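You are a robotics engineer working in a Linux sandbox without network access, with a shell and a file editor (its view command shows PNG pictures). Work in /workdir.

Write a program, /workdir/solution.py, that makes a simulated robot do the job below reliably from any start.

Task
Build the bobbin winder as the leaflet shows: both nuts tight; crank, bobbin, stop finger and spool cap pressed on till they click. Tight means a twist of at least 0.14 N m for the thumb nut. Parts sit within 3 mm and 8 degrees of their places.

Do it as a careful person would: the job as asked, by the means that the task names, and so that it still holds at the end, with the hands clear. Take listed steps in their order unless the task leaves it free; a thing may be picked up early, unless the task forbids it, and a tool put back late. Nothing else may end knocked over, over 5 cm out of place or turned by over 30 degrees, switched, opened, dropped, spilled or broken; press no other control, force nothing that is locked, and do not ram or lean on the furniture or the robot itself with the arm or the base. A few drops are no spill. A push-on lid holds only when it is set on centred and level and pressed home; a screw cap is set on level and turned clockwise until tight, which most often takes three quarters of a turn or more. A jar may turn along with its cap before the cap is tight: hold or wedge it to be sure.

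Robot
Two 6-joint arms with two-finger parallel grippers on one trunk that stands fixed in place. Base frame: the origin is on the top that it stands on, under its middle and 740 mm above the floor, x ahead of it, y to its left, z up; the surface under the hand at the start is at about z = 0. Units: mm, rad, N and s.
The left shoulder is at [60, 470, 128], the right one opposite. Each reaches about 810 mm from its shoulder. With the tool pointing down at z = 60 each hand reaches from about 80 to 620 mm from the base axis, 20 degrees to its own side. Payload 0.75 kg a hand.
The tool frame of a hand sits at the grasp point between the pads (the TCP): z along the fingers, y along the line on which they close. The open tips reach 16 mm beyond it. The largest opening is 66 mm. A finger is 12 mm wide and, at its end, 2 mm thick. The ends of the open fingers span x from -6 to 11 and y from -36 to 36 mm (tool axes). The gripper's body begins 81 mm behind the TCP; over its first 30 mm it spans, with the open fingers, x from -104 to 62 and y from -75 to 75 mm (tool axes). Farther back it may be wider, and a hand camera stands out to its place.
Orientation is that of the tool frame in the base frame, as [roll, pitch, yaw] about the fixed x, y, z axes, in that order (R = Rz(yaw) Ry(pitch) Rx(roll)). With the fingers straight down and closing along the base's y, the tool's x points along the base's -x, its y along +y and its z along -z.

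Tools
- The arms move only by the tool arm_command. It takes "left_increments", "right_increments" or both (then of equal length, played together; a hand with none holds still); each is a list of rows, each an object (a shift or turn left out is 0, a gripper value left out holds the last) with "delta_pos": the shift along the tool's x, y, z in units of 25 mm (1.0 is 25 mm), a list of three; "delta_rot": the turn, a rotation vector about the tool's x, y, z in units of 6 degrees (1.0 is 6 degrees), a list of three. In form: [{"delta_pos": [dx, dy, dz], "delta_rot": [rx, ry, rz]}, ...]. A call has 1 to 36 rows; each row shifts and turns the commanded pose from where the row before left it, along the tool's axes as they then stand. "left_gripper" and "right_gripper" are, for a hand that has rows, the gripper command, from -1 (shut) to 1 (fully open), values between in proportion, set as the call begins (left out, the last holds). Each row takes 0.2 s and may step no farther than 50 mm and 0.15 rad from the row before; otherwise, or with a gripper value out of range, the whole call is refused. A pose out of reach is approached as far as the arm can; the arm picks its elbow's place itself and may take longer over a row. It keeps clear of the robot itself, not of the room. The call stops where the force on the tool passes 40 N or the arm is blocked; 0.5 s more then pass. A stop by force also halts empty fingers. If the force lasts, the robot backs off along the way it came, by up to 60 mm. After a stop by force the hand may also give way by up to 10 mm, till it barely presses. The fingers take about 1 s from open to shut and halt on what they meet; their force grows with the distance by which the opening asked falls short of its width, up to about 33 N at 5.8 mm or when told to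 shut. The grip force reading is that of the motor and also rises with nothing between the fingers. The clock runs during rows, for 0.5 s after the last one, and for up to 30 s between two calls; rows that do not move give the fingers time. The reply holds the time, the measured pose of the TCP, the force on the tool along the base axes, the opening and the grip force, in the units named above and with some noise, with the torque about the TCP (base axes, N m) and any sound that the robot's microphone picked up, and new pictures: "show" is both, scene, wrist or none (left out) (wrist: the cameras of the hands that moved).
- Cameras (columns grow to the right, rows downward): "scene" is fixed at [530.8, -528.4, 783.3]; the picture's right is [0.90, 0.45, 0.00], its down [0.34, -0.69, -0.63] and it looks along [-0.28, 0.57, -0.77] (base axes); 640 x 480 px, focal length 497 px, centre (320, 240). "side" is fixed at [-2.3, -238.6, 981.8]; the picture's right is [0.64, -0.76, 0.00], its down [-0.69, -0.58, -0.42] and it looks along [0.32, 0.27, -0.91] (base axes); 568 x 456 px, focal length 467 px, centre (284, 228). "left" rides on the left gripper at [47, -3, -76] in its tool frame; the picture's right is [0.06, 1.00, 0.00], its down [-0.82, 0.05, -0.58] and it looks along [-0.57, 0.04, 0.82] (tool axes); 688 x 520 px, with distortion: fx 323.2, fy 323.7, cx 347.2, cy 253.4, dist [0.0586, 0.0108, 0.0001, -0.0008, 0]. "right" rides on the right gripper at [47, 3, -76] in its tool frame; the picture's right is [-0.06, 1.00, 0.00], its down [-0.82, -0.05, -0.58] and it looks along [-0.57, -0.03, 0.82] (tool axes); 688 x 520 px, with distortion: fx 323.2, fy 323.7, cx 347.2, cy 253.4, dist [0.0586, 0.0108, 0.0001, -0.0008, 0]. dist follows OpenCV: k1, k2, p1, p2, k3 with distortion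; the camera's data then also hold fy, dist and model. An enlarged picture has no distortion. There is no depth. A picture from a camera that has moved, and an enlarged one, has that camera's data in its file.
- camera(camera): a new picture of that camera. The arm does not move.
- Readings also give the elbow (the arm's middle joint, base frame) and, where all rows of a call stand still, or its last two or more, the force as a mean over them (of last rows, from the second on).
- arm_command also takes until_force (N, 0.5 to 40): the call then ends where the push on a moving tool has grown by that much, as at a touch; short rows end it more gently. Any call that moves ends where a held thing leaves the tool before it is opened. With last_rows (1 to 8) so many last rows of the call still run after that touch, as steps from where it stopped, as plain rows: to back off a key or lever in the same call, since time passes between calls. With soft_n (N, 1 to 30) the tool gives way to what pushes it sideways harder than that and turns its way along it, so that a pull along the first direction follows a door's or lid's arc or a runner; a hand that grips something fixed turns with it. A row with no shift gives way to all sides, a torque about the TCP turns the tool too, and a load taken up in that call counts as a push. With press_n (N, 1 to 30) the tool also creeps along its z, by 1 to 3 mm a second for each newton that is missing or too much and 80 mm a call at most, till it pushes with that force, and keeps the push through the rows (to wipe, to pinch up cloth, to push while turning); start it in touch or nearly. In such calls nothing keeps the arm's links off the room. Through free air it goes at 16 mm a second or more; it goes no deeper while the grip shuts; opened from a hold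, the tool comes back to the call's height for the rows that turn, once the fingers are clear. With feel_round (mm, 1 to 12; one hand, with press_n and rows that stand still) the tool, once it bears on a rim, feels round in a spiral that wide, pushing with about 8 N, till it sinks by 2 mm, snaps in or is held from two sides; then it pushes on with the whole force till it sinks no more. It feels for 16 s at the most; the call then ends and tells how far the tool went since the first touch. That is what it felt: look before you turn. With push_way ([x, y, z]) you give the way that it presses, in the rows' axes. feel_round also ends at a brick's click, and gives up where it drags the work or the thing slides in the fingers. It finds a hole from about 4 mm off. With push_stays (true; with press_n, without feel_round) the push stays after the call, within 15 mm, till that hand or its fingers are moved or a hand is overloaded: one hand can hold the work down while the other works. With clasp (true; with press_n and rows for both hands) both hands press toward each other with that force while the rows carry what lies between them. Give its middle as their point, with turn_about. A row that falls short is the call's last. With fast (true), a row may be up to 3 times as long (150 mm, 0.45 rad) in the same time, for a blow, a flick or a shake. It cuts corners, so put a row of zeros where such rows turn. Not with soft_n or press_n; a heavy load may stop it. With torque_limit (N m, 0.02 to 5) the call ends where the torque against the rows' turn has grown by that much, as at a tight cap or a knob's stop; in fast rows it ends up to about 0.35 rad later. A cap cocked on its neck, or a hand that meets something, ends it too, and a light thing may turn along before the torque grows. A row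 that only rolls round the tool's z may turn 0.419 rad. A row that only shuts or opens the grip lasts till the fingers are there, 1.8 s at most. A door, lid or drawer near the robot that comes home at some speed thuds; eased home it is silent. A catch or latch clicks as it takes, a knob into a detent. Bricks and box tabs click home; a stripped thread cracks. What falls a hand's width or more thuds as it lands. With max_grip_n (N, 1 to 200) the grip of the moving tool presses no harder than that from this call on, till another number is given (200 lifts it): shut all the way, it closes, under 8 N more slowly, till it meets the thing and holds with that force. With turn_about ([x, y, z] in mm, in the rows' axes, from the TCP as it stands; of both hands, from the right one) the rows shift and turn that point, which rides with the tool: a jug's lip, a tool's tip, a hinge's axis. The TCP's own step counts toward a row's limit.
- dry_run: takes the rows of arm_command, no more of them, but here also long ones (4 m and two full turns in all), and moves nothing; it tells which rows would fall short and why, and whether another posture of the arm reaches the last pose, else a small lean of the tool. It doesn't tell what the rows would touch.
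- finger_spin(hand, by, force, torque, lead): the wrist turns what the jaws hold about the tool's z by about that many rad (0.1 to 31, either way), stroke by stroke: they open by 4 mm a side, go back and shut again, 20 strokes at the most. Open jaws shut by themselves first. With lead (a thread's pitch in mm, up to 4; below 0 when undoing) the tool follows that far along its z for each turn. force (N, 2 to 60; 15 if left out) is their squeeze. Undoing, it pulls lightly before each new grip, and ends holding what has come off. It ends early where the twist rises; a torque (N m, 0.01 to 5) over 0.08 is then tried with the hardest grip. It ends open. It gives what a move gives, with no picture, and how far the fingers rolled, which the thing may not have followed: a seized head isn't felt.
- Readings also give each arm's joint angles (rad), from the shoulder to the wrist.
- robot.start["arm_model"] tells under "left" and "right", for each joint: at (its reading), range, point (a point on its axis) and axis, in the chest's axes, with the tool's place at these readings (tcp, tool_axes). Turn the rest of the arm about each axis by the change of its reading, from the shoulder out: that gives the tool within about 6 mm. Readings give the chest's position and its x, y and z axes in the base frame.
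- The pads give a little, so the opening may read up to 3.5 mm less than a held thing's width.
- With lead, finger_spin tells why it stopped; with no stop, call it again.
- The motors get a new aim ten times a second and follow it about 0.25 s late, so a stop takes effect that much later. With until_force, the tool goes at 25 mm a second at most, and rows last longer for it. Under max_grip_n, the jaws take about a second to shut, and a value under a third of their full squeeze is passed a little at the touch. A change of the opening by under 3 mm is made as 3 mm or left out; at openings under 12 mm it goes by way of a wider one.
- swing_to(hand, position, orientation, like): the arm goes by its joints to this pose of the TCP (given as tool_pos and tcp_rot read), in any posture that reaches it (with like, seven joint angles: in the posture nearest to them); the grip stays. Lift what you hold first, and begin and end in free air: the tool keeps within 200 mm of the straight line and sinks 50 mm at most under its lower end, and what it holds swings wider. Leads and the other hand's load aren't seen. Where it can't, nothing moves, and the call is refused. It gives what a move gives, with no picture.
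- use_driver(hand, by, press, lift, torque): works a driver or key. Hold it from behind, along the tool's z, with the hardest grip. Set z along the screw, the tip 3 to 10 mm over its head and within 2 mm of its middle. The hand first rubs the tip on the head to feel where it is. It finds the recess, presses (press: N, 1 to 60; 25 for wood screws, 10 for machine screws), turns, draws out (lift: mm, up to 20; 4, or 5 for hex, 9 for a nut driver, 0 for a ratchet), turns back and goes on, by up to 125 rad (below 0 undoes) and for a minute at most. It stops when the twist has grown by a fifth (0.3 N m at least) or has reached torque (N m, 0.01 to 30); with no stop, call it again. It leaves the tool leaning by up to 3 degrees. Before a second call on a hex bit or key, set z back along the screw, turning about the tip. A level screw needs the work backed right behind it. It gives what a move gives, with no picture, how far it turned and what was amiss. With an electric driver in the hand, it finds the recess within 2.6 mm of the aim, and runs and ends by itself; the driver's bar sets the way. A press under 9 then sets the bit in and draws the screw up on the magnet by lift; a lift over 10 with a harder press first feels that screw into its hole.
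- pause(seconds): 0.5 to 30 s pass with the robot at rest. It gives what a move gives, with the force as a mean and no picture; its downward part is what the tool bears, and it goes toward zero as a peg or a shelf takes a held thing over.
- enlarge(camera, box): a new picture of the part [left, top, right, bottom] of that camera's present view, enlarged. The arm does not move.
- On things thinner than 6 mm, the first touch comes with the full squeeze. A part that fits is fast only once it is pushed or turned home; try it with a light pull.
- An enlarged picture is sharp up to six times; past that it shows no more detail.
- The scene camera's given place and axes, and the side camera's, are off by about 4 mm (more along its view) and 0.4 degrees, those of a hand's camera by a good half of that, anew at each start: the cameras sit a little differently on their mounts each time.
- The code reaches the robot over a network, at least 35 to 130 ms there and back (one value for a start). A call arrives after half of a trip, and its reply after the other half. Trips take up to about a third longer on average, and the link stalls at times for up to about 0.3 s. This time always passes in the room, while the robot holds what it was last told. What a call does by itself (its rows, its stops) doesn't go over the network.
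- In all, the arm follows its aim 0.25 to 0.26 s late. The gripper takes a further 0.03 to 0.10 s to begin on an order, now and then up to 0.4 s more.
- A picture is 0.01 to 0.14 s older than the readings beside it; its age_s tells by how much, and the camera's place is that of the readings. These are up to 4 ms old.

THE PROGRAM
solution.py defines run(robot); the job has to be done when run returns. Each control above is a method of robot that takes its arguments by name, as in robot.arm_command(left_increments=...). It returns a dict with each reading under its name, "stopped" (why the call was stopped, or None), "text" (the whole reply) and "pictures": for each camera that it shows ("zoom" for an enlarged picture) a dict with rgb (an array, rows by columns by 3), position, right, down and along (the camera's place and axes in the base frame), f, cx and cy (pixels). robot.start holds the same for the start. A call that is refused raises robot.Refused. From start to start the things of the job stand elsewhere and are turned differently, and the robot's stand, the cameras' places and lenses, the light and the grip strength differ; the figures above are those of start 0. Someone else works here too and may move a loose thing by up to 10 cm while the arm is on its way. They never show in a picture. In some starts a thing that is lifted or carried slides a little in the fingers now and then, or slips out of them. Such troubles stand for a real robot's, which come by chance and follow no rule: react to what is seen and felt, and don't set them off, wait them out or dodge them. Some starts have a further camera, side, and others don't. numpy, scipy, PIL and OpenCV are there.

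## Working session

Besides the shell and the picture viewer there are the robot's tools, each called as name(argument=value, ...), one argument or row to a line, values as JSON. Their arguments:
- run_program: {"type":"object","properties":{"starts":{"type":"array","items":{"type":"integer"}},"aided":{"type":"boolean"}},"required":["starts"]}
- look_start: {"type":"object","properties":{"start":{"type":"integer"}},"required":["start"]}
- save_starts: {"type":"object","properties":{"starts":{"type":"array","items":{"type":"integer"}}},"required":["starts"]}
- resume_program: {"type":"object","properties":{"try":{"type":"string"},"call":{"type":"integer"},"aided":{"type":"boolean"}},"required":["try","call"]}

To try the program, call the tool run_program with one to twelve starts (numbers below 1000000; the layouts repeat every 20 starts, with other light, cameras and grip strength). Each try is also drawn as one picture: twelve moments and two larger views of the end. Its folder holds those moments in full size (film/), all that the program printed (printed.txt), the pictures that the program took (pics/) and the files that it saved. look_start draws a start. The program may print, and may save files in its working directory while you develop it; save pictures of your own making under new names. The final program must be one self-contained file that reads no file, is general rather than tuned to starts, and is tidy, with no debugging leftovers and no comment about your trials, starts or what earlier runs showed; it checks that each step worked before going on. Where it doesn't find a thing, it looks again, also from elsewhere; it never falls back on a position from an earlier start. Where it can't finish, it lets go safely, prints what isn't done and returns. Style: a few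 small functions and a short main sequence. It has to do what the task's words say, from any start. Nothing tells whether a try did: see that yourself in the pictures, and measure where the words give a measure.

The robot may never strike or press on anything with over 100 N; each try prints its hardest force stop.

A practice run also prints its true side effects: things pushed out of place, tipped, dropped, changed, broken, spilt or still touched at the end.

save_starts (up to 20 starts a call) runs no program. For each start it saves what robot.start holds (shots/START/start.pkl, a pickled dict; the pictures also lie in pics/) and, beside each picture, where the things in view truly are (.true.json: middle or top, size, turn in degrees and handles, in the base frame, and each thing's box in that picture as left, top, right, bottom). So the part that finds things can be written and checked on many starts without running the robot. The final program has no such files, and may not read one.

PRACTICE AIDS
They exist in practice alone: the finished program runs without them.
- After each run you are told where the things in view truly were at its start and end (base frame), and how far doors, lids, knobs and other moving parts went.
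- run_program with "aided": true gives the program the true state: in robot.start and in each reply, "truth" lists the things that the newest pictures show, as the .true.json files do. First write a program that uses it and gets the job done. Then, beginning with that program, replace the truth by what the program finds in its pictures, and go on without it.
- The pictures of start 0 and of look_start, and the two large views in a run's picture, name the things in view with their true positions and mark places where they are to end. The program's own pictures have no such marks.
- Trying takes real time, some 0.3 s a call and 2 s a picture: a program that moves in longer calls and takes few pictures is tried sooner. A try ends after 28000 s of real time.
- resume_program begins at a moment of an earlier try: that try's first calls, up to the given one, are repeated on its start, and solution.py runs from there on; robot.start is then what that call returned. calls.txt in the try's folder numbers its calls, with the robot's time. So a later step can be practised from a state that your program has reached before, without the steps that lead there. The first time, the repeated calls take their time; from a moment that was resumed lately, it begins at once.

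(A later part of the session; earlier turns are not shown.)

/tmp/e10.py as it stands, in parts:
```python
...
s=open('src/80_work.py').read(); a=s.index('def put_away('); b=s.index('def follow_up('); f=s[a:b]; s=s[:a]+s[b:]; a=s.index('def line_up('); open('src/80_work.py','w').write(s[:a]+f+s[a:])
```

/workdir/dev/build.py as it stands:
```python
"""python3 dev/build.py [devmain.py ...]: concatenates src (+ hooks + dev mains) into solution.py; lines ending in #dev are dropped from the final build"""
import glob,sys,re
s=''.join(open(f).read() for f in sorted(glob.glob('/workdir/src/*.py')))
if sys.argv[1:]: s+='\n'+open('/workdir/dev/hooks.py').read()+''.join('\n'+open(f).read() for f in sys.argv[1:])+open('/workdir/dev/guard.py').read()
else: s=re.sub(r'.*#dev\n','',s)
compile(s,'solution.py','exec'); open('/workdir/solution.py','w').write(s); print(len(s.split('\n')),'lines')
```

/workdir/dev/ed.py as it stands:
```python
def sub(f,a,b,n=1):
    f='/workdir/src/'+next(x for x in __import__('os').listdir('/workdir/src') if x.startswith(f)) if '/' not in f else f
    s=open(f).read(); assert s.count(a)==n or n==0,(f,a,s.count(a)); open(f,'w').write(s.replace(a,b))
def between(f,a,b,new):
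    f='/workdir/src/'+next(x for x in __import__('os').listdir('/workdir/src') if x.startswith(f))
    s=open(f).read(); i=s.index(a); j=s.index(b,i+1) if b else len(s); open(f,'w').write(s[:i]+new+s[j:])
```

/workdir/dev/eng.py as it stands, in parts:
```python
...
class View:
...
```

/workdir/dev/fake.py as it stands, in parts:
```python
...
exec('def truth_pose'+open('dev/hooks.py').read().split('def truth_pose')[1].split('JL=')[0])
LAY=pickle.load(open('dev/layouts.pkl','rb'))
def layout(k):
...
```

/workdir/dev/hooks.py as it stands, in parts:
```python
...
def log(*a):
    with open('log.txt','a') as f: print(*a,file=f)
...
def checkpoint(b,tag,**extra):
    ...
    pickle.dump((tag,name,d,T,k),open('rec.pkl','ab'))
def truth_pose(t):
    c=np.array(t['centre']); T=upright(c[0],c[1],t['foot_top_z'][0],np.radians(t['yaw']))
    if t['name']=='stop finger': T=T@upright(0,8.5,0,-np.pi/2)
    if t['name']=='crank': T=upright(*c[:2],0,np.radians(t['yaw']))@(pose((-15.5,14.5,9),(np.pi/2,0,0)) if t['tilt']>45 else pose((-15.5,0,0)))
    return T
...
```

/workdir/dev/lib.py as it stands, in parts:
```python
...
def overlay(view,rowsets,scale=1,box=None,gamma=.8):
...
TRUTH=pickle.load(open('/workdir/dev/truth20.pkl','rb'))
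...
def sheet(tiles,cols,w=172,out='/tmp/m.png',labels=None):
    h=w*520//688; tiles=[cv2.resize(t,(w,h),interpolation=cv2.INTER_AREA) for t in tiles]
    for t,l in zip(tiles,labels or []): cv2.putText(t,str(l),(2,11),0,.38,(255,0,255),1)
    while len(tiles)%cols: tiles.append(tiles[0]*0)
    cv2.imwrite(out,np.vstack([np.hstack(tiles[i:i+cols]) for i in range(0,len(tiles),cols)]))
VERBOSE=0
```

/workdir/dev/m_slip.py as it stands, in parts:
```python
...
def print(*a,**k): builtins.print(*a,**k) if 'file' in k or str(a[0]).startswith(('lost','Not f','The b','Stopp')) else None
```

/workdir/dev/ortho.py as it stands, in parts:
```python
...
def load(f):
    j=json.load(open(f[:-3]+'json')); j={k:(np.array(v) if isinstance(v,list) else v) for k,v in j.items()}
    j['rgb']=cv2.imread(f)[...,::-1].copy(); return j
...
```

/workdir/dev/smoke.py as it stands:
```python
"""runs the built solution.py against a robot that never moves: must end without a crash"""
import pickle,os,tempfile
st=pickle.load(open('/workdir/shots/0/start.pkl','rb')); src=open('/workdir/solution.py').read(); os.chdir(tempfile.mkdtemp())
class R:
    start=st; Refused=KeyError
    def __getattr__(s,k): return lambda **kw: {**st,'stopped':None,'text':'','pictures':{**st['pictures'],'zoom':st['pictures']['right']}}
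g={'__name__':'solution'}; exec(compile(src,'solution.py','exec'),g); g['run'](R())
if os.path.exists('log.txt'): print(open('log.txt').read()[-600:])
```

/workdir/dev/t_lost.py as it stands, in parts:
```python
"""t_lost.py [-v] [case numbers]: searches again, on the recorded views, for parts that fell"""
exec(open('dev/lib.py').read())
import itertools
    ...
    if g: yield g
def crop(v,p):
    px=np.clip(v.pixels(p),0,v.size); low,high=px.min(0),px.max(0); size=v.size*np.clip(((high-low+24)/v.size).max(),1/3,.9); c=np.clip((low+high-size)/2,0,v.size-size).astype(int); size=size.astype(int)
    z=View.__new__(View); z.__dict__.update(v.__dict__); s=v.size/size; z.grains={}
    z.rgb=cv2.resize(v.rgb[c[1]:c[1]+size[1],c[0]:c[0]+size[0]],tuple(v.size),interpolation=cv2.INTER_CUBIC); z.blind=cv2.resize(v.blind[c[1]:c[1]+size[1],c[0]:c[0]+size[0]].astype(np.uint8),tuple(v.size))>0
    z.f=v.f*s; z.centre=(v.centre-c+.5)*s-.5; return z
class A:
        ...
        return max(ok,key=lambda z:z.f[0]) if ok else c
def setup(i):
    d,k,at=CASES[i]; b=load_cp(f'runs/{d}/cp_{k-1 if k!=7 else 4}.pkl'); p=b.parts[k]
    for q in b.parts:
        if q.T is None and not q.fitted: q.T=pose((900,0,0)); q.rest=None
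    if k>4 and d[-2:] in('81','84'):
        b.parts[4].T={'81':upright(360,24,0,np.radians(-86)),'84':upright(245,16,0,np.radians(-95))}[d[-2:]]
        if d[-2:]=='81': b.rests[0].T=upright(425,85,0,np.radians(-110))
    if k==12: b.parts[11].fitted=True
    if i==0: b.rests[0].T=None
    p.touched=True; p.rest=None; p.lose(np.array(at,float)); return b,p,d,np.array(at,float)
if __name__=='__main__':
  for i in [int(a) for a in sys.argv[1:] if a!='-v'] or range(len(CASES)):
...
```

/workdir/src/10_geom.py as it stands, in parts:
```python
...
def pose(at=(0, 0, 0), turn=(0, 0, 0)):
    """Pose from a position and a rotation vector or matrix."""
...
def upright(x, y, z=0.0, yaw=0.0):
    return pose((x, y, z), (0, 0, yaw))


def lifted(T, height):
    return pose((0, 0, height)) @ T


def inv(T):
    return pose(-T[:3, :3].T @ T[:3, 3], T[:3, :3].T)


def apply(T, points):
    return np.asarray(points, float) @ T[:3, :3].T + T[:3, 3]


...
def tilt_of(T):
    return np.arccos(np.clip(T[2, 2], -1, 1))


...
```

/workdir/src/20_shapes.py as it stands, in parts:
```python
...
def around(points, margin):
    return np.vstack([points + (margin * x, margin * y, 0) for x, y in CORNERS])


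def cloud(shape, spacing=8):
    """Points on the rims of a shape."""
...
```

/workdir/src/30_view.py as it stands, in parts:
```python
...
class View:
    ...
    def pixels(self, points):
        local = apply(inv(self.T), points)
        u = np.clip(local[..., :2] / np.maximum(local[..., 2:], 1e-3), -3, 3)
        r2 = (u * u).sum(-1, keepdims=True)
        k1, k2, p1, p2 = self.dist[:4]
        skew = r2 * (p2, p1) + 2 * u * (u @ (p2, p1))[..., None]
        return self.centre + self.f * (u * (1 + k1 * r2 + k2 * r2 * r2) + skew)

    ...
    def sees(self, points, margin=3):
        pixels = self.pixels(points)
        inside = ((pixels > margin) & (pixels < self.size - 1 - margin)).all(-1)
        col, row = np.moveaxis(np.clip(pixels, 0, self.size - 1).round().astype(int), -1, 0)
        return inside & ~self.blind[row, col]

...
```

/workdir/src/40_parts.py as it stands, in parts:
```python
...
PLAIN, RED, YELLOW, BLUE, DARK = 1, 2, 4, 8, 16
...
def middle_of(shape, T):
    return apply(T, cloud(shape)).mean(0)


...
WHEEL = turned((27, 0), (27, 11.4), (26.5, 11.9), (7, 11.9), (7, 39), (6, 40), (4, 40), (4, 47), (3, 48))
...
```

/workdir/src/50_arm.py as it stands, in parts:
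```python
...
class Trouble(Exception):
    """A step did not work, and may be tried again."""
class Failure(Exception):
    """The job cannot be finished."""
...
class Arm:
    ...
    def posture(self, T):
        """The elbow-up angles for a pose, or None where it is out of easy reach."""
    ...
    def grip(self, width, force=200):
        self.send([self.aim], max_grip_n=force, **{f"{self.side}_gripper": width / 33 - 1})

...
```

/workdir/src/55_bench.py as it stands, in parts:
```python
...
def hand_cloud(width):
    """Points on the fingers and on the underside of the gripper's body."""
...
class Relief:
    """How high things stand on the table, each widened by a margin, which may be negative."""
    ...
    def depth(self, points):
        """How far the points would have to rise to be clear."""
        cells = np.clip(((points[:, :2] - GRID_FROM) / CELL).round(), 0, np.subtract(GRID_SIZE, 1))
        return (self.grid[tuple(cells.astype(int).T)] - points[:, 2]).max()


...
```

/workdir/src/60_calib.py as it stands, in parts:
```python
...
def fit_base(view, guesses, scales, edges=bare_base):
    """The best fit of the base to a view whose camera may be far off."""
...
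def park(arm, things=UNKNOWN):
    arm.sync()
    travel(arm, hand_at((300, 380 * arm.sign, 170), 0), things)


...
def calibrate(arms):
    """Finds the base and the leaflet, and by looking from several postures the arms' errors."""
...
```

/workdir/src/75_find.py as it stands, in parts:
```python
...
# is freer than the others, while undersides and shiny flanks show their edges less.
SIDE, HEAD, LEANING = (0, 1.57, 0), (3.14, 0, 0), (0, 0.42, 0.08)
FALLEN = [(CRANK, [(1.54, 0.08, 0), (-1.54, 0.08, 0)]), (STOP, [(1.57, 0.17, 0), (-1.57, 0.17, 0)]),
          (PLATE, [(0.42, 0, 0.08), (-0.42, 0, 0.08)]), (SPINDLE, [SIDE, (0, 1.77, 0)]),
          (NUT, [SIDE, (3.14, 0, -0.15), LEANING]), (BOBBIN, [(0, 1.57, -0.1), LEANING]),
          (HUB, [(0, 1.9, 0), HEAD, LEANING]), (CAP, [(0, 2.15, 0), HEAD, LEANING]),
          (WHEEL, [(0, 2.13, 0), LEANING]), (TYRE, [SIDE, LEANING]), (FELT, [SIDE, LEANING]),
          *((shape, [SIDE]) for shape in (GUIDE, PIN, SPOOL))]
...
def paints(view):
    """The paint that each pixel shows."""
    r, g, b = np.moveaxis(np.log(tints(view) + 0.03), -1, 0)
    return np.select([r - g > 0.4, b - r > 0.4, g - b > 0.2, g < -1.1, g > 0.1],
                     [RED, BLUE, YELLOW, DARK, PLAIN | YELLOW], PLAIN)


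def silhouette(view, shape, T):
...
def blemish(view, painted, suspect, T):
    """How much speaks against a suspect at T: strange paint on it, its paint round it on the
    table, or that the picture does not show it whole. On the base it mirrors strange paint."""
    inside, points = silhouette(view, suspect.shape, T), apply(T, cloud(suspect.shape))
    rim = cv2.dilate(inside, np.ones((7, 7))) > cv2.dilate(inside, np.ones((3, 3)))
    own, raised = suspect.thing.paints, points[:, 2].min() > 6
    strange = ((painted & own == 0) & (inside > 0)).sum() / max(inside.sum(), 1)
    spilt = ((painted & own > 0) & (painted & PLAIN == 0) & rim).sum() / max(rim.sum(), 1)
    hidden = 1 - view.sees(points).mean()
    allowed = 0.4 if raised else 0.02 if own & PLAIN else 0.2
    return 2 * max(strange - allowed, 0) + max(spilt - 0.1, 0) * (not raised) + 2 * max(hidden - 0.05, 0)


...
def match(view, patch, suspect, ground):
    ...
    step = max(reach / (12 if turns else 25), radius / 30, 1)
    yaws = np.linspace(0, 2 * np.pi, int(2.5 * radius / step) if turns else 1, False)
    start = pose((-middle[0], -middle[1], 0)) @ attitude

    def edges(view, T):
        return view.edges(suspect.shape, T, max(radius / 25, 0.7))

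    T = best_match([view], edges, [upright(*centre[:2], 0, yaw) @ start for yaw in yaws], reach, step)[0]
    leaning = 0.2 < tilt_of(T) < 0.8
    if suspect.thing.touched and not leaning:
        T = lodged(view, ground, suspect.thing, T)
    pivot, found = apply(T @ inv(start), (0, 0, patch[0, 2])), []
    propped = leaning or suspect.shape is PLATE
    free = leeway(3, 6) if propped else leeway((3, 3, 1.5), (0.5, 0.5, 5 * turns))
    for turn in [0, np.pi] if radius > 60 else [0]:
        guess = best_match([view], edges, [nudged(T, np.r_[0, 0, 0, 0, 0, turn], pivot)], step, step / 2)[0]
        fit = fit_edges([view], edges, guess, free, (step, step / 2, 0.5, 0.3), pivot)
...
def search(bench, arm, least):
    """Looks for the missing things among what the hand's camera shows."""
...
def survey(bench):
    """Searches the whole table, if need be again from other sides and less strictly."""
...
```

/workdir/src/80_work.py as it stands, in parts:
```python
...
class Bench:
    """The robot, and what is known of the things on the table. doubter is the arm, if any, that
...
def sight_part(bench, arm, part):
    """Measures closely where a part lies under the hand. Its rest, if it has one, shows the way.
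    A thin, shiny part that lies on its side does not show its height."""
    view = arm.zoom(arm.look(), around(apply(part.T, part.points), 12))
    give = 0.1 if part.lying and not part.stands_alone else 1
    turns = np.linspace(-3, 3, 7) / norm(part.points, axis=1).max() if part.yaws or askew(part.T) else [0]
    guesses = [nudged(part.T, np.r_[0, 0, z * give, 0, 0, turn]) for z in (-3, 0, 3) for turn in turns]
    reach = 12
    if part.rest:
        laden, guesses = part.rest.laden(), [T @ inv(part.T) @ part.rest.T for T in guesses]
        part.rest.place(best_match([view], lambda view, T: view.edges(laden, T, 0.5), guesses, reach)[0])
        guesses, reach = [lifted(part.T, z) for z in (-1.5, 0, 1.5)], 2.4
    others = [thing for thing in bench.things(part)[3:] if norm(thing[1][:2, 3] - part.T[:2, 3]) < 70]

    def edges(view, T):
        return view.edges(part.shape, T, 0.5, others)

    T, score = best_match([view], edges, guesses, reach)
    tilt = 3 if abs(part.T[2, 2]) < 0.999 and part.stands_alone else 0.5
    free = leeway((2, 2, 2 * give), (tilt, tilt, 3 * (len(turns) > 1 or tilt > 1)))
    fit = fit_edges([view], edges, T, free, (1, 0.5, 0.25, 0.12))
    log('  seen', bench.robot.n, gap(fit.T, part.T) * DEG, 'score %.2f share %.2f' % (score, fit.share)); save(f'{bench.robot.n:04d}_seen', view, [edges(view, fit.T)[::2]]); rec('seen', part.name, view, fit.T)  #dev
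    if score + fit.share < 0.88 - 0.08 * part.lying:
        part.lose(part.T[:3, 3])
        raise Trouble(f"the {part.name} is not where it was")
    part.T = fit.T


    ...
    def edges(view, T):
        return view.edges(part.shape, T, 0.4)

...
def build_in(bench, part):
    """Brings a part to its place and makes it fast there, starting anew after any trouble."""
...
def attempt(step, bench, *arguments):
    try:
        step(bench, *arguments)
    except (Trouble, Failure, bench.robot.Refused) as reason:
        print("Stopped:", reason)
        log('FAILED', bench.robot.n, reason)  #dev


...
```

```bash
cd /workdir && cp -r src /tmp/src076 && cat > dev/t_tilt.py <<'E'
"""t_tilt.py RUN first last part: searches again on a try's own pictures for a part that fell on the base"""
exec(open('dev/lib.py').read())
import json
exec('def truth_pose'+open('dev/hooks.py').read().split('def truth_pose')[1].split('JL=')[0])
LAY=pickle.load(open('dev/layouts.pkl','rb'))
def pic(f):
    d=json.load(open(f[:-4]+'.json')); d['rgb']=cv2.imread(f)[...,::-1]; return d
def bench_for(k):
    class R: start=pickle.load(open(f'shots/{k}/start.pkl','rb')); Refused=KeyError; dry_run=staticmethod(lambda **k: dict(text=''))
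    b=Bench(R); b.base,b.leaflet=LAY[k]; tr=list(TRUTH[k])
    for p in b.parts:
        t=next(t for t in tr if t['name']==p.name); tr.remove(t); p.T=truth_pose(t)
    g,pin=b.parts[10],b.parts[11]; d=pin.T[:3,3]-g.T[:3,3]; g.T=upright(*g.T[:3,3],np.arctan2(d[1],d[0]))
    b.rests[0].T=b.parts[4].T@pose((0,0,-12)); b.rests[1].T=g.T@pose((0,0,-8)); return b
def groups(run,first,last):
    g=None
    for f in sorted(_g.glob(f'runs/{run}/pics/*.png'),key=lambda f:int(f.split('/')[-1].split('_')[0])):
        n=int(f.split('/')[-1].split('_')[0])
        if not first<=n<=last or 'scene' in f or 'side' in f: continue
        if 'zoom' in f:
            if g: g[2].append(View(pic(f)))
        else:
            if g: yield g
            g=(n,View(pic(f)),[])
    if g: yield g
exec('def crop'+open('dev/t_lost.py').read().split('def crop')[1].split('def setup')[0])
if __name__=='__main__':
    run,first,last,k=sys.argv[1],*map(int,sys.argv[2:5]); VERBOSE='-v' in sys.argv
    b=bench_for(int(run.split('start')[1])%20); p=b.parts[k]; p.touched=p.fallen=True; tiles=[]
    for q in b.parts[:k]: q.fitted=True
    for n,wide,zooms in groups(run,first,last):
        fit=fit_base(wide,[b.base],(8,6,4,3))
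        if fit.share<.45: print(n,'no base %.2f'%fit.share); continue
        fix=b.base@inv(fit.T)
        for v in [wide]+zooms: v.T=fix@v.T
        p.T=None; t=time.time(); print('view',n,'share %.2f'%fit.share)
        search(b,A([wide]+zooms),.43)
        if p.T is not None:
            print('   ->',(inv(b.base)@p.T)[:3,3],(inv(b.base)@p.T)[:3,2],'%.1fs'%(time.time()-t))
            z=crop(wide,around(apply(p.T,p.points),10)); tiles.append(overlay(z,[z.edges(p.shape,p.T,.7)]))
    if tiles: sheet(tiles,4,320)
E
python3 -W ignore dev/t_tilt.py 076_start240 130 200 0 -v 2>&1 | cut -c1-160 | head -120
```

```text
view 131 share 0.62
    suspect drive wheel 0.45 0.00 [213.88 -25.8   35.51] 2.1239329102526887
  found drive wheel 0.45 [210.66 -37.98  43.28] tilt 122
   -> [ -9.74 -20.58  43.28] [ 0.22  0.82 -0.53] 5.0s
view 140 share 0.77
view 146 share 0.73
view 152 share 0.69
    suspect drive wheel 0.45 0.00 [214.32 -25.84  35.84] 2.133370410461322
  found drive wheel 0.45 [210.81 -37.86  43.73] tilt 122
   -> [ -9.59 -20.47  43.73] [ 0.24  0.81 -0.53] 3.9s
view 156 share 0.77
view 162 share 0.74
view 168 share 0.68
    suspect drive wheel 0.45 0.00 [211.2  -25.08  35.19] 2.124468771328723
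  found drive wheel 0.45 [212.07 -37.64  42.97] tilt 122
   -> [ -8.33 -20.25  42.97] [-0.05  0.85 -0.53] 5.2s
view 172 share 0.72
    suspect drive wheel 0.65 0.00 [342.2   -9.47  41.33] 2.1396892696031897
  found drive wheel 0.65 [354.51 -11.43  49.3 ] tilt 123
   -> [134.31   4.82  49.3 ] [-0.83  0.14 -0.54] 0.8s
view 178 share 0.78
view 184 share 0.73
    suspect drive wheel 0.43 0.00 [211.94 -24.69  35.43] 2.139337405203145
  found drive wheel 0.43 [211.69 -37.16  43.4 ] tilt 123
   -> [ -8.71 -19.77  43.4 ] [ 0.02  0.84 -0.54] 5.3s
view 191 share 0.69
    suspect drive wheel 0.46 0.00 [211.15 -25.05  34.91] 2.127180866343084
  found drive wheel 0.46 [212.07 -37.58  42.73] tilt 122
   -> [ -8.33 -20.2   42.73] [-0.06  0.85 -0.53] 6.3s
view 196 share 0.74
    suspect drive wheel 0.66 0.00 [342.25  -8.11  41.14] 2.1444991461900504
  found drive wheel 0.66 [354.52 -10.07  49.17] tilt 123
   -> [134.34   6.18  49.17] [-0.83  0.14 -0.54] 0.8s
```

View /tmp/m.png

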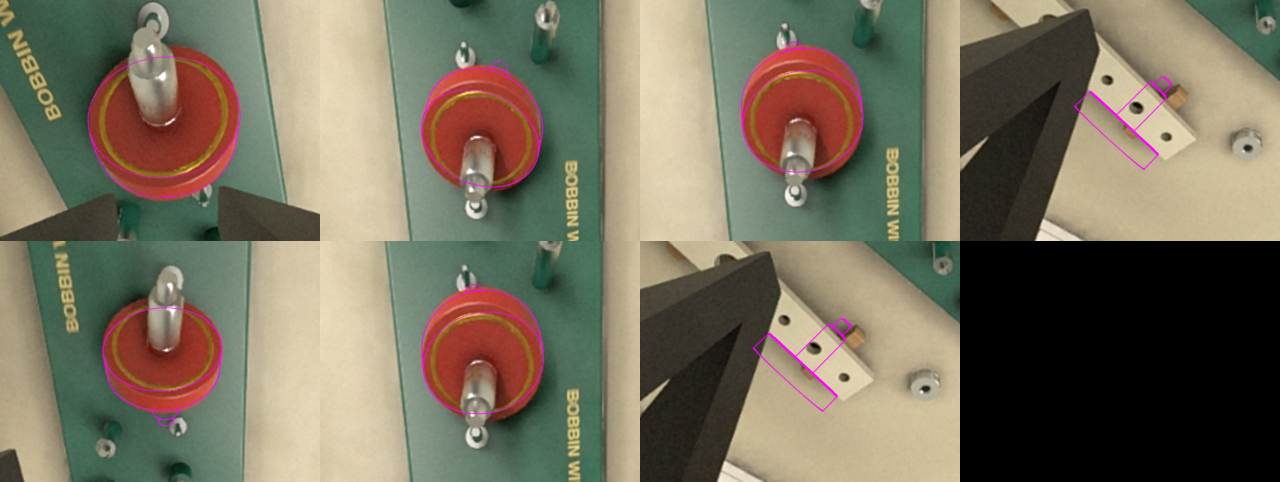

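```bash
cd /workdir && cat > /tmp/e.py <<'E'
exec(open('dev/ed.py').read())
sub('75',"SIDE, HEAD, LEANING = (0, 1.57, 0), (3.14, 0, 0), (0, 0.42, 0.08)","SIDE, HEAD, LEANING, STEEP = (0, 1.57, 0), (3.14, 0, 0), (0, 0.42, 0.08), (0, 0.85, 0.08)")
sub('75',"(WHEEL, [(0, 2.13, 0), LEANING])","(WHEEL, [(0, 2.13, 0), LEANING, STEEP])")
sub('75',"leaning = 0.2 < tilt_of(T) < 0.8","leaning = suspect.handicap > 0")
E
python3 /tmp/e.py; python3 -W ignore dev/t_tilt.py 076_start240 130 260 0 -v 2>&1 | cut -c1-160 | head -120
```

```text
view 131 share 0.62
    suspect drive wheel 0.49 1.17 [71.93 84.71 31.07] 0.897791985237373
    suspect drive wheel 0.53 0.77 [397.73   2.17  28.81] 0.889849928721362
    suspect drive wheel 0.45 0.00 [213.88 -25.8   35.51] 2.1239329102526887
    suspect drive wheel 0.60 0.00 [210.93 -39.86  46.21] 0.8053080406219134
  found drive wheel 0.60 [212.43 -29.29  35.96] tilt 46
   -> [ -7.9  -11.91  35.96] [-0.11 -0.71  0.69] 5.0s
view 140 share 0.77
    suspect drive wheel 0.69 3.21 [387.39 207.16  27.93] 1.1998053165894131
    suspect drive wheel 0.70 0.00 [210.89 -39.77  45.22] 0.8098619837923401
  found drive wheel 0.70 [212.31 -29.14  35.02] tilt 46
   -> [ -8.03 -11.76  35.02] [-0.1  -0.72  0.69] 5.2s
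view 146 share 0.73
    suspect drive wheel 0.73 0.00 [211.03 -39.99  45.67] 0.8076939705962377
  found drive wheel 0.73 [212.53 -29.4   35.44] tilt 46
   -> [ -7.81 -12.02  35.44] [-0.11 -0.71  0.69] 4.1s
view 152 share 0.69
    suspect drive wheel 0.45 0.00 [214.32 -25.84  35.84] 2.133370410461322
    suspect drive wheel 0.70 0.00 [210.98 -39.84  45.76] 0.8038817780902083
  found drive wheel 0.70 [212.44 -29.29  35.49] tilt 46
   -> [ -7.9  -11.91  35.49] [-0.1  -0.71  0.69] 4.1s
view 156 share 0.77
    suspect drive wheel 0.64 3.31 [390.42 214.17  27.5 ] 1.1934453030664127
    suspect drive wheel 0.66 0.02 [468.46  65.68  35.71] 0.8559033544037513
  found drive wheel 0.64 [457.29  65.41  26.01] tilt 49
   -> [237.69  80.84  26.01] [0.76 0.01 0.66] 2.7s
view 162 share 0.74
    suspect drive wheel 0.68 0.00 [210.97 -39.84  45.96] 0.8042703184441516
  found drive wheel 0.68 [212.48 -29.29  35.7 ] tilt 46
   -> [ -7.86 -11.91  35.7 ] [-0.11 -0.71  0.69] 5.0s
view 168 share 0.68
    suspect drive wheel 0.45 0.00 [211.2  -25.08  35.19] 2.124468771328723
    suspect drive wheel 0.68 0.00 [210.93 -39.68  45.78] 0.8071835240078213
  found drive wheel 0.68 [212.39 -29.09  35.54] tilt 46
   -> [ -7.95 -11.71  35.54] [-0.1  -0.71  0.69] 6.2s
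view 172 share 0.72
    suspect drive wheel 0.65 0.00 [342.2   -9.47  41.33] 2.1396892696031897
  found drive wheel 0.65 [354.51 -11.43  49.3 ] tilt 123
   -> [134.31   4.82  49.3 ] [-0.83  0.14 -0.54] 0.9s
view 178 share 0.78
    suspect drive wheel 0.60 3.37 [391.73 218.55  28.29] 1.183429075260678
    suspect drive wheel 0.60 0.00 [471.9   10.27  33.36] 0.8524436040726596
  found drive wheel 0.60 [460.76  10.37  23.63] tilt 49
   -> [240.73  25.78  23.63] [ 0.75 -0.01  0.66] 2.4s
view 184 share 0.73
    suspect drive wheel 0.43 0.00 [211.94 -24.69  35.43] 2.139337405203145
    suspect drive wheel 0.55 0.00 [210.9  -39.84  46.33] 0.8065303695046966
  found drive wheel 0.55 [212.47 -29.27  36.09] tilt 46
   -> [ -7.87 -11.89  36.09] [-0.11 -0.71  0.69] 6.1s
view 191 share 0.69
    suspect drive wheel 0.46 0.00 [211.15 -25.05  34.91] 2.127180866343084
    suspect drive wheel 0.70 0.00 [210.9  -39.72  45.8 ] 0.8089232461205997
  found drive wheel 0.70 [212.34 -29.11  35.59] tilt 46
   -> [ -7.99 -11.73  35.59] [-0.1  -0.72  0.69] 7.0s
view 196 share 0.74
    suspect drive wheel 0.66 0.00 [342.25  -8.11  41.14] 2.1444991461900504
  found drive wheel 0.66 [354.52 -10.07  49.17] tilt 123
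   -> [134.34   6.18  49.17] [-0.83  0.14 -0.54] 0.9s
202 no base 0.00
view 205 share 0.72
    suspect drive wheel 0.53 0.55 [212.77 -23.03  36.97] 2.13105788761845
    suspect drive wheel 0.67 0.40 [210.81 -39.95  45.61] 0.800655180606596
view 211 share 0.61
    suspect drive wheel 0.67 1.13 [  55.6  -349.76   22.13] 2.19373839846183
    suspect drive wheel 0.59 0.83 [  67.06 -353.06   27.55] 0.942416301919604
    suspect drive wheel 0.72 0.00 [210.75 -39.82  46.18] 0.8033316204243661
  found drive wheel 0.72 [212.2  -29.27  35.91] tilt 46
   -> [ -8.14 -11.89  35.91] [-0.1  -0.71  0.69] 6.9s
view 217 share 0.75
    suspect drive wheel 0.71 0.00 [211.02 -39.59  44.26] 0.8132878998706178
  found drive wheel 0.71 [212.43 -28.93  34.09] tilt 47
   -> [ -7.9  -11.55  34.09] [-0.1  -0.72  0.69] 7.7s
view 225 share 0.61
    suspect drive wheel 0.66 0.03 [471.62 -35.13  21.15] 2.141660080078993
  found drive wheel 0.62 [484.07 -34.9   29.14] tilt 123
   -> [263.68 -19.68  29.14] [-0.84 -0.01 -0.54] 1.7s
236 no base 0.00
view 240 share 0.72
view 243 share 0.55
view 250 share 0.68
    suspect drive wheel 0.62 0.00 [210.6  -39.94  45.37] 0.809251218812389
  found drive wheel 0.62 [212.14 -29.34  35.16] tilt 46
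   -> [ -8.2  -11.96  35.16] [-0.11 -0.72  0.69] 9.6s
view 256 share 0.58
    suspect drive wheel 0.57 0.00 [210.73 -39.86  45.61] 0.8151522564606672
  found drive wheel 0.57 [212.17 -29.19  35.47] tilt 47
   -> [ -8.16 -11.81  35.47] [-0.1  -0.72  0.69] 9.8s
```

View /tmp/m.png

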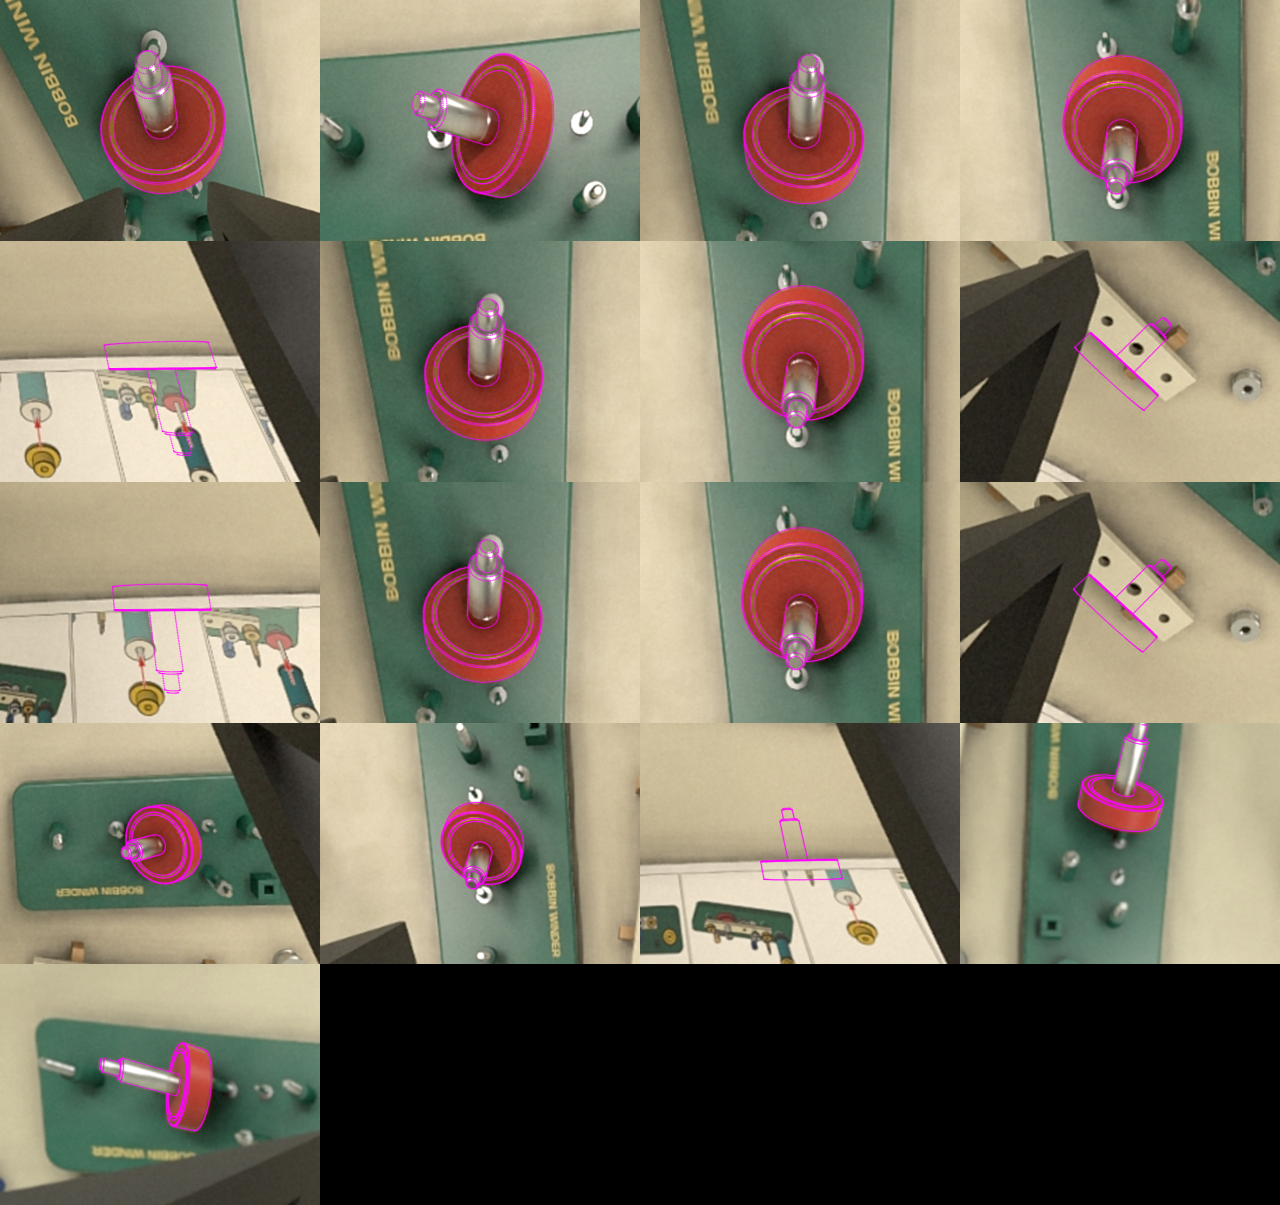

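```bash
cd /workdir && cat dev/m_slip.py; cat dev/guard.py; cat > /tmp/c.py <<'E'
import json,cv2,glob,numpy as np
T=[]
for k in range(20):
    best=None
    for f in glob.glob(f'shots/{k}/pics/*.true.json')+glob.glob(f'shots/{k}/*.true.json'):
        d=json.load(open(f)); d=d if isinstance(d,list) else d.get('things',d)
        for t in d:
            if t['name']=='drive wheel':
                b=[int(x) for x in t['box']] if 'box' in t else None
                if b is None: print(t); raise SystemExit
                a=(b[2]-b[0])*(b[3]-b[1])
                if best is None or a>best[0]: best=(a,f,b)
    if best:
        im=cv2.imread(best[1].replace('.true.json','.png')); b=best[2]
        T.append(cv2.resize(im[max(b[1],0):b[3],max(b[0],0):b[2]],(80,80)))
    else: T.append(np.zeros((80,80,3),np.uint8))
cv2.imwrite('/tmp/w.png',np.vstack([np.hstack(T[:10]),np.hstack(T[10:])]))
E
python3 /tmp/c.py
```

```text
# dev: lets parts fall early in the carry, to practise the recovery
_travel=travel; SLIP={}
def travel(arm,T,things,load=np.zeros((0,3)),**o):
    part=SLIP.get('part')
    if not len(load) or part is None: return _travel(arm,T,things,load,**o)
    SLIP['part']=None; keep=arm.follow; got=[]
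    arm.follow=lambda path,**k: got.extend(path)
    _travel(arm,T,things,load); del arm.follow
    n=min(SLIP['rng'].integers(3,7),len(got)-2)
    if n>0: arm.follow(got[:n])
    arm.follow(got[max(n,0):n+3],**{arm.side+'_gripper':(arm.width+12)/33-1})
    log('DROPPED',part.name,bench_.robot.n,arm.tips,'in base frame',apply(inv(bench_.base),arm.tips)); raise Trouble('dropped')
NEEDS={8:0,2:1,7:3,5:4,6:4,12:11,13:11,14:13}
def build(bench):
    global bench_; bench_=bench
    if bench.base is None:
        for arm in bench.arms: park(arm)
        bench.base, bench.leaflet = calibrate(bench.arms)
        survey(bench); checkpoint(bench,'found')
    SLIP['rng']=rng=np.random.default_rng(int(abs(bench.base[0,3])*1000)); failed=[]
    for k,part in enumerate(bench.parts):
        if part.fitted or k==6 or NEEDS.get(k) in failed:
            if not part.fitted: failed.append(k)
            continue
        SLIP['part']=part if rng.random()<.6 else None; dropped=SLIP['part'] is not None
        try: build_in(bench,part); dropped and log('RECOVERED',part.name)
        except Failure as e:
            log('FAILED',part.name,e); failed.append(k); print('lost',part.name,e)
            SLIP['part']=None
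            for a in bench.arms: attempt(withdraw,bench,a)
            part.arm=part.held=None
            if part.T is None: part.T=pose((900,0,0)); part.rest=None
        checkpoint(bench,str(k))
import builtins
def print(*a,**k): builtins.print(*a,**k) if 'file' in k or str(a[0]).startswith(('lost','Not f','The b','Stopp')) else None

_run=run
def run(robot):
    try: _run(robot)
    except Exception:
        import traceback; log('CRASH',traceback.format_exc())
{'name': 'drive wheel', 'centre': [409.0, -213.0, 24.0], 'size': [54.0, 54.0, 48.0], 'yaw': -56.0, 'tilt': 0, 'foot_top_z': [0.0, 48.0]}
```

View /tmp/w.png

```text
The path /tmp/w.png does not exist. Please provide a valid path.
```

```bash
cd /workdir && cat > /tmp/c.py <<'E'
exec(open('dev/lib.py').read())
import json
T=[]; 
for k in range(20):
    st=pickle.load(open(f'shots/{k}/start.pkl','rb')); c=next(t for t in TRUTH[k] if t['name']=='drive wheel')['centre']
    at=upright(c[0],c[1]); best=None
    for name,p in st['pictures'].items():
        v=View(p); pts=apply(at,cloud(WHEEL))
        if not v.sees(pts).all(): continue
        ins=silhouette(v,WHEEL,at)>0; red=(paints(v)==RED)[ins].mean()
        if best is None or red>best[0]: best=(red,name,v,v.pixels(pts))
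    if best is None: T.append(np.zeros((80,80,3),np.uint8)); print(k,'not in view'); continue
    red,name,v,px=best; a,b=np.maximum(px.min(0).astype(int)-6,0),px.max(0).astype(int)+6; print(k,name,'%.2f'%red,end='; ')
    T.append(cv2.resize(np.clip(v.rgb[a[1]:b[1],a[0]:b[0],::-1],0,255).astype(np.uint8),(80,80)))
cv2.imwrite('/tmp/w.png',np.vstack([np.hstack(T[:10]),np.hstack(T[10:])]))
E
python3 -W ignore /tmp/c.py
```

```text
0 scene 0.75; 1 right 0.65; 2 side 0.73; 3 right 0.65; 4 scene 0.63; 5 scene 0.72; 6 side 0.73; 7 scene 0.56; 8 side 0.57; 9 scene 0.64; 10 scene 0.55; 11 scene 0.63; 12 scene 0.62; 13 side 0.56; 14 scene 0.66; 15 scene 0.60; 16 side 0.57; 17 scene 0.60; 18 right 0.60; 19 scene 0.59; 
```

View /tmp/w.png

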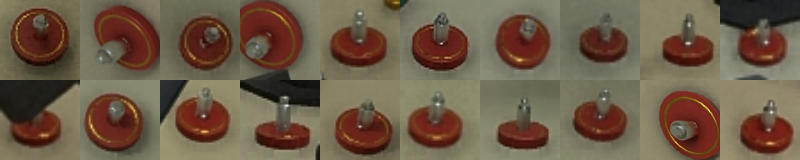

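```bash
cd /workdir && grep -n "def blemish" -A 12 src/75_find.py && cat > /tmp/e.py <<'E'
exec(open('dev/ed.py').read())
sub('75','''    table, or that the picture does not show it whole. On the base it mirrors strange paint."""
''','''    table, or that the picture does not show it whole. On the base it mirrors strange paint.
    Seen edge on, the wheel matches any straight edge, so it has to show its red."""
''')
sub('75','''    strange = ((painted & own == 0)''','''    if suspect.shape is WHEEL and (inside * (painted == RED)).sum() < 0.15 * inside.sum():
        return 1
    strange = ((painted & own == 0)''')
E
python3 /tmp/e.py; cat > /tmp/cap.py <<'E'
import sys; sys.argv=['x']; __name__='x'
exec(open('dev/t_tilt.py').read())
b=bench_for(0); p=b.parts[0]; p.touched=p.fallen=True; G=[]
for n,wide,zooms in groups('076_start240',130,200):
    fit=fit_base(wide,[b.base],(8,6,4,3)); fix=b.base@inv(fit.T)
    for v in [wide]+zooms: v.T=fix@v.T
    G.append((n,wide,zooms))
ways=next(w for s,w in FALLEN if s is WHEEL)
for tilt in (.55,.65,.85,1.0,1.1,1.25):
    ways[:]=[(0,tilt,.08)]; out=[]
    for n,wide,zooms in G:
        p.T=None; search(b,A([wide]+zooms),.43); out.append('-' if p.T is None else '%.0f'%(tilt_of(p.T)*57.3))
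    print(tilt,out,flush=True)
E
python3 -W ignore /tmp/cap.py | grep -v found
```

```text
92:def blemish(view, painted, suspect, T):
93-    """How much speaks against a suspect at T: strange paint on it, its paint round it on the
94-    table, or that the picture does not show it whole. On the base it mirrors strange paint."""
95-    inside, points = silhouette(view, suspect.shape, T), apply(T, cloud(suspect.shape))
96-    rim = cv2.dilate(inside, np.ones((7, 7))) > cv2.dilate(inside, np.ones((3, 3)))
97-    own, raised = suspect.thing.paints, points[:, 2].min() > 6
98-    strange = ((painted & own == 0) & (inside > 0)).sum() / max(inside.sum(), 1)
99-    spilt = ((painted & own > 0) & (painted & PLAIN == 0) & rim).sum() / max(rim.sum(), 1)
100-    hidden = 1 - view.sees(points).mean()
101-    allowed = 0.4 if raised else 0.02 if own & PLAIN else 0.2
102-    return 2 * max(strange - allowed, 0) + max(spilt - 0.1, 0) * (not raised) + 2 * max(hidden - 0.05, 0)
103-
104-
0.55 ['-', '46', '46', '46', '46', '46', '46', '46', '-', '-', '46', '46']
0.65 ['45', '46', '46', '46', '46', '46', '46', '46', '46', '46', '46', '46']
0.85 ['46', '46', '46', '46', '46', '46', '46', '46', '46', '46', '46', '46']
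1.0 ['46', '46', '46', '46', '47', '46', '46', '46', '47', '46', '46', '46']
1.1 ['46', '47', '46', '46', '47', '46', '46', '46', '47', '46', '47', '46']
1.25 ['-', '-', '52', '52', '-', '53', '-', '-', '-', '-', '-', '-']
```

```bash
cd /workdir && cat > /tmp/e.py <<'E'
exec(open('dev/ed.py').read())
sub('75',"SIDE, HEAD, LEANING, STEEP = (0, 1.57, 0), (3.14, 0, 0), (0, 0.42, 0.08), (0, 0.85, 0.08)","SIDE, HEAD, LEANING = (0, 1.57, 0), (3.14, 0, 0), (0, 0.42, 0.08)\nPROPPED = [(0, pitch, 0.08) for pitch in (0.42, 0.95, 1.5, 2, 2.5)]")
sub('75',"(WHEEL, [(0, 2.13, 0), LEANING, STEEP])","(WHEEL, [(0, 2.13, 0), *PROPPED])")
E
python3 /tmp/e.py; diff -r /tmp/src076 src; python3 -W ignore dev/t_tilt.py 076_start240 130 200 0 2>&1 | grep -e '->' 
cat > dev/m_over.py <<'E'
# dev: lets parts fall late in the carry, over the base, to practise the recovery
_travel=travel; SLIP={}
def travel(arm,T,things,load=np.zeros((0,3)),**o):
    part=SLIP.get('part')
    if not len(load) or part is None or not part.plan.seated: return _travel(arm,T,things,load,**o)
    SLIP['left']-=1
    if not SLIP['left']: SLIP['part']=None
    T2=pose(np.r_[SLIP['rng'].uniform(-18,18,2),0])@T
    T2=lifted(T2,max(Relief(things,6).depth(apply(T2,np.vstack([load,hand_cloud(arm.width)])))+8,0))
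    _travel(arm,T2 if arm.posture(T2) is not None else T,things,load)
    arm.grip(arm.width+12)
    log('DROPPED',part.name,bench_.robot.n,arm.tips,'in base frame',apply(inv(bench_.base),arm.tips)); raise Trouble('dropped')
def build(bench):
    global bench_; bench_=bench
    if bench.base is None:
        for arm in bench.arms: park(arm)
        bench.base, bench.leaflet = calibrate(bench.arms)
        survey(bench); checkpoint(bench,'found')
    SLIP['rng']=np.random.default_rng(int(abs(bench.base[0,3])*1000)); failed=[]
    for k,part in enumerate(bench.parts[:4]):
        if k==2 and 1 in failed: continue
        SLIP['part']=part; SLIP['left']=1+(k==0); limit=bench.robot.n+450
        SLIP['limit']=limit
        try: build_in(bench,part); log('RECOVERED',part.name,bench.robot.n)
        except Failure as e:
            log('FAILED',part.name,e,bench.robot.n); failed.append(k); print('lost',part.name,e)
            SLIP['part']=None
            for a in bench.arms: attempt(withdraw,bench,a)
            return
        checkpoint(bench,str(k))
_find=find
def find(bench,part):
    if bench.robot.n>SLIP.get('limit',1e9): raise Failure('too many calls')
    _find(bench,part)
E
python3 dev/build.py dev/m_over.py && python3 -W ignore dev/smoke.py; : > dev/resume.txt
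```

```text
diff -r /tmp/src076/75_find.py src/75_find.py
12a13
> PROPPED = [(0, pitch, 0.08) for pitch in (0.42, 0.95, 1.5, 2, 2.5)]
17c18
<           (WHEEL, [(0, 2.13, 0), LEANING]), (TYRE, [SIDE, LEANING]), (FELT, [SIDE, LEANING]),
---
>           (WHEEL, [(0, 2.13, 0), *PROPPED]), (TYRE, [SIDE, LEANING]), (FELT, [SIDE, LEANING]),
94c95,96
<     table, or that the picture does not show it whole. On the base it mirrors strange paint."""
---
>     table, or that the picture does not show it whole. On the base it mirrors strange paint.
>     Seen edge on, the wheel matches any straight edge, so it has to show its red."""
97a100,101
>     if suspect.shape is WHEEL and (inside * (painted == RED)).sum() < 0.15 * inside.sum():
>         return 1
131c135
<     leaning = 0.2 < tilt_of(T) < 0.8
---
>     leaning = suspect.handicap > 0
   -> [ -7.91 -11.91  36.02] [-0.11 -0.71  0.69] 8.5s
   -> [ -8.03 -11.75  35.02] [-0.1  -0.72  0.69] 9.9s
   -> [ -7.8  -12.01  35.44] [-0.11 -0.71  0.69] 8.7s
   -> [ -7.89 -11.88  35.38] [-0.11 -0.71  0.69] 8.6s
   -> [ -8.03 -11.84  35.17] [-0.1  -0.72  0.69] 9.8s
   -> [ -7.85 -11.9   35.7 ] [-0.11 -0.71  0.69] 10.4s
   -> [ -7.93 -11.69  35.48] [-0.11 -0.71  0.69] 13.6s
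   -> [ -7.86 -11.71  35.44] [-0.11 -0.72  0.69] 11.6s
   -> [ -8.03 -11.85  35.2 ] [-0.1  -0.72  0.69] 9.0s
   -> [ -7.88 -11.88  36.01] [-0.11 -0.71  0.69] 13.1s
   -> [ -9.11 -20.46  43.85] [ 0.09  0.74 -0.67] 15.6s
   -> [ -7.84 -11.8   35.5 ] [-0.11 -0.72  0.69] 12.3s
2182 lines
Stopped: the base was not found
Not fitted: drive wheel, idler hub, rubber tyre, spindle, bridge plate, thumb nut, thumb nut, bobbin, crank, stop finger, thread guide, spool pin, felt pad, thread spool, spool cap
START 14:24:23
FAILED 24 the base was not found
END 0.0
```

```bash
cd /workdir && cat > /tmp/cap.py <<'E'
import sys; sys.argv=['x']; __name__='x'
exec(open('dev/t_tilt.py').read())
b=bench_for(0); p=b.parts[0]; p.touched=p.fallen=True; G=[]
_m=match
def match(view,patch,s,g):
    T,sc=_m(view,patch,s,g)
    if norm(middle_of(WHEEL,T)-(211,-39,45))<30: print('%.2f->%.0f:%.2f'%(tilt_of(s.attitude),tilt_of(T)*57.3,sc),end='  ')
    return T,sc
def log(*a): pass
for n,wide,zooms in groups('076_start240',130,200):
    fit=fit_base(wide,[b.base],(8,6,4,3)); fix=b.base@inv(fit.T)
    for v in [wide]+zooms: v.T=fix@v.T
    p.T=None; print(n,end=' '); search(b,A([wide]+zooms),.43); print()
E
python3 -W ignore /tmp/cap.py
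```

```text
131 0.00->0:0.24  2.13->122:0.45  0.42->25:0.31  0.95->46:0.65  1.50->91:0.25  2.00->120:0.46  2.50->153:0.60  
140 0.00->0:0.18  2.13->123:0.24  0.42->32:0.28  0.95->46:0.75  2.00->117:0.37  2.50->143:0.35  
146 0.00->0:0.24  2.13->123:0.38  0.42->28:0.36  0.95->46:0.79  2.00->116:0.29  2.50->132:0.75  
152 0.00->0:0.23  2.13->122:0.45  0.42->23:0.32  0.95->46:0.77  2.00->123:0.44  2.50->136:0.43  
156 0.00->0:0.20  2.13->123:0.17  0.42->32:0.30  0.95->46:0.76  2.00->119:0.29  2.50->149:0.41  
162 0.00->0:0.23  2.13->122:0.39  0.42->28:0.38  0.95->46:0.77  2.00->122:0.40  2.50->145:0.37  
168 0.00->0:0.27  2.13->122:0.45  0.42->25:0.33  0.95->46:0.77  2.00->120:0.45  2.50->145:0.47  
172 0.00->0:0.18  2.13->122:0.40  0.42->27:0.34  0.95->46:0.79  2.00->122:0.40  2.50->142:0.25  
178 0.00->0:0.18  2.13->123:0.18  0.42->30:0.25  0.95->47:0.77  2.00->119:0.34  2.50->149:0.39  
184 0.00->0:0.23  2.13->123:0.43  0.42->28:0.36  0.95->46:0.62  2.00->118:0.39  2.50->146:0.47  
191 0.00->0:0.27  2.13->122:0.46  0.42->24:0.32  0.95->46:0.78  2.00->120:0.45  2.50->132:0.83  
196 0.00->0:0.25  2.13->122:0.37  0.42->27:0.33  0.95->46:0.77  2.00->128:0.58  2.50->147:0.28  
```

```bash
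cd /workdir && sed -i 's/(0.42, 0.95, 1.5, 2, 2.5)/(0.42, 0.95, 1.5, 2)/' src/75_find.py && python3 dev/build.py dev/m_over.py
```

```text
2182 lines
```

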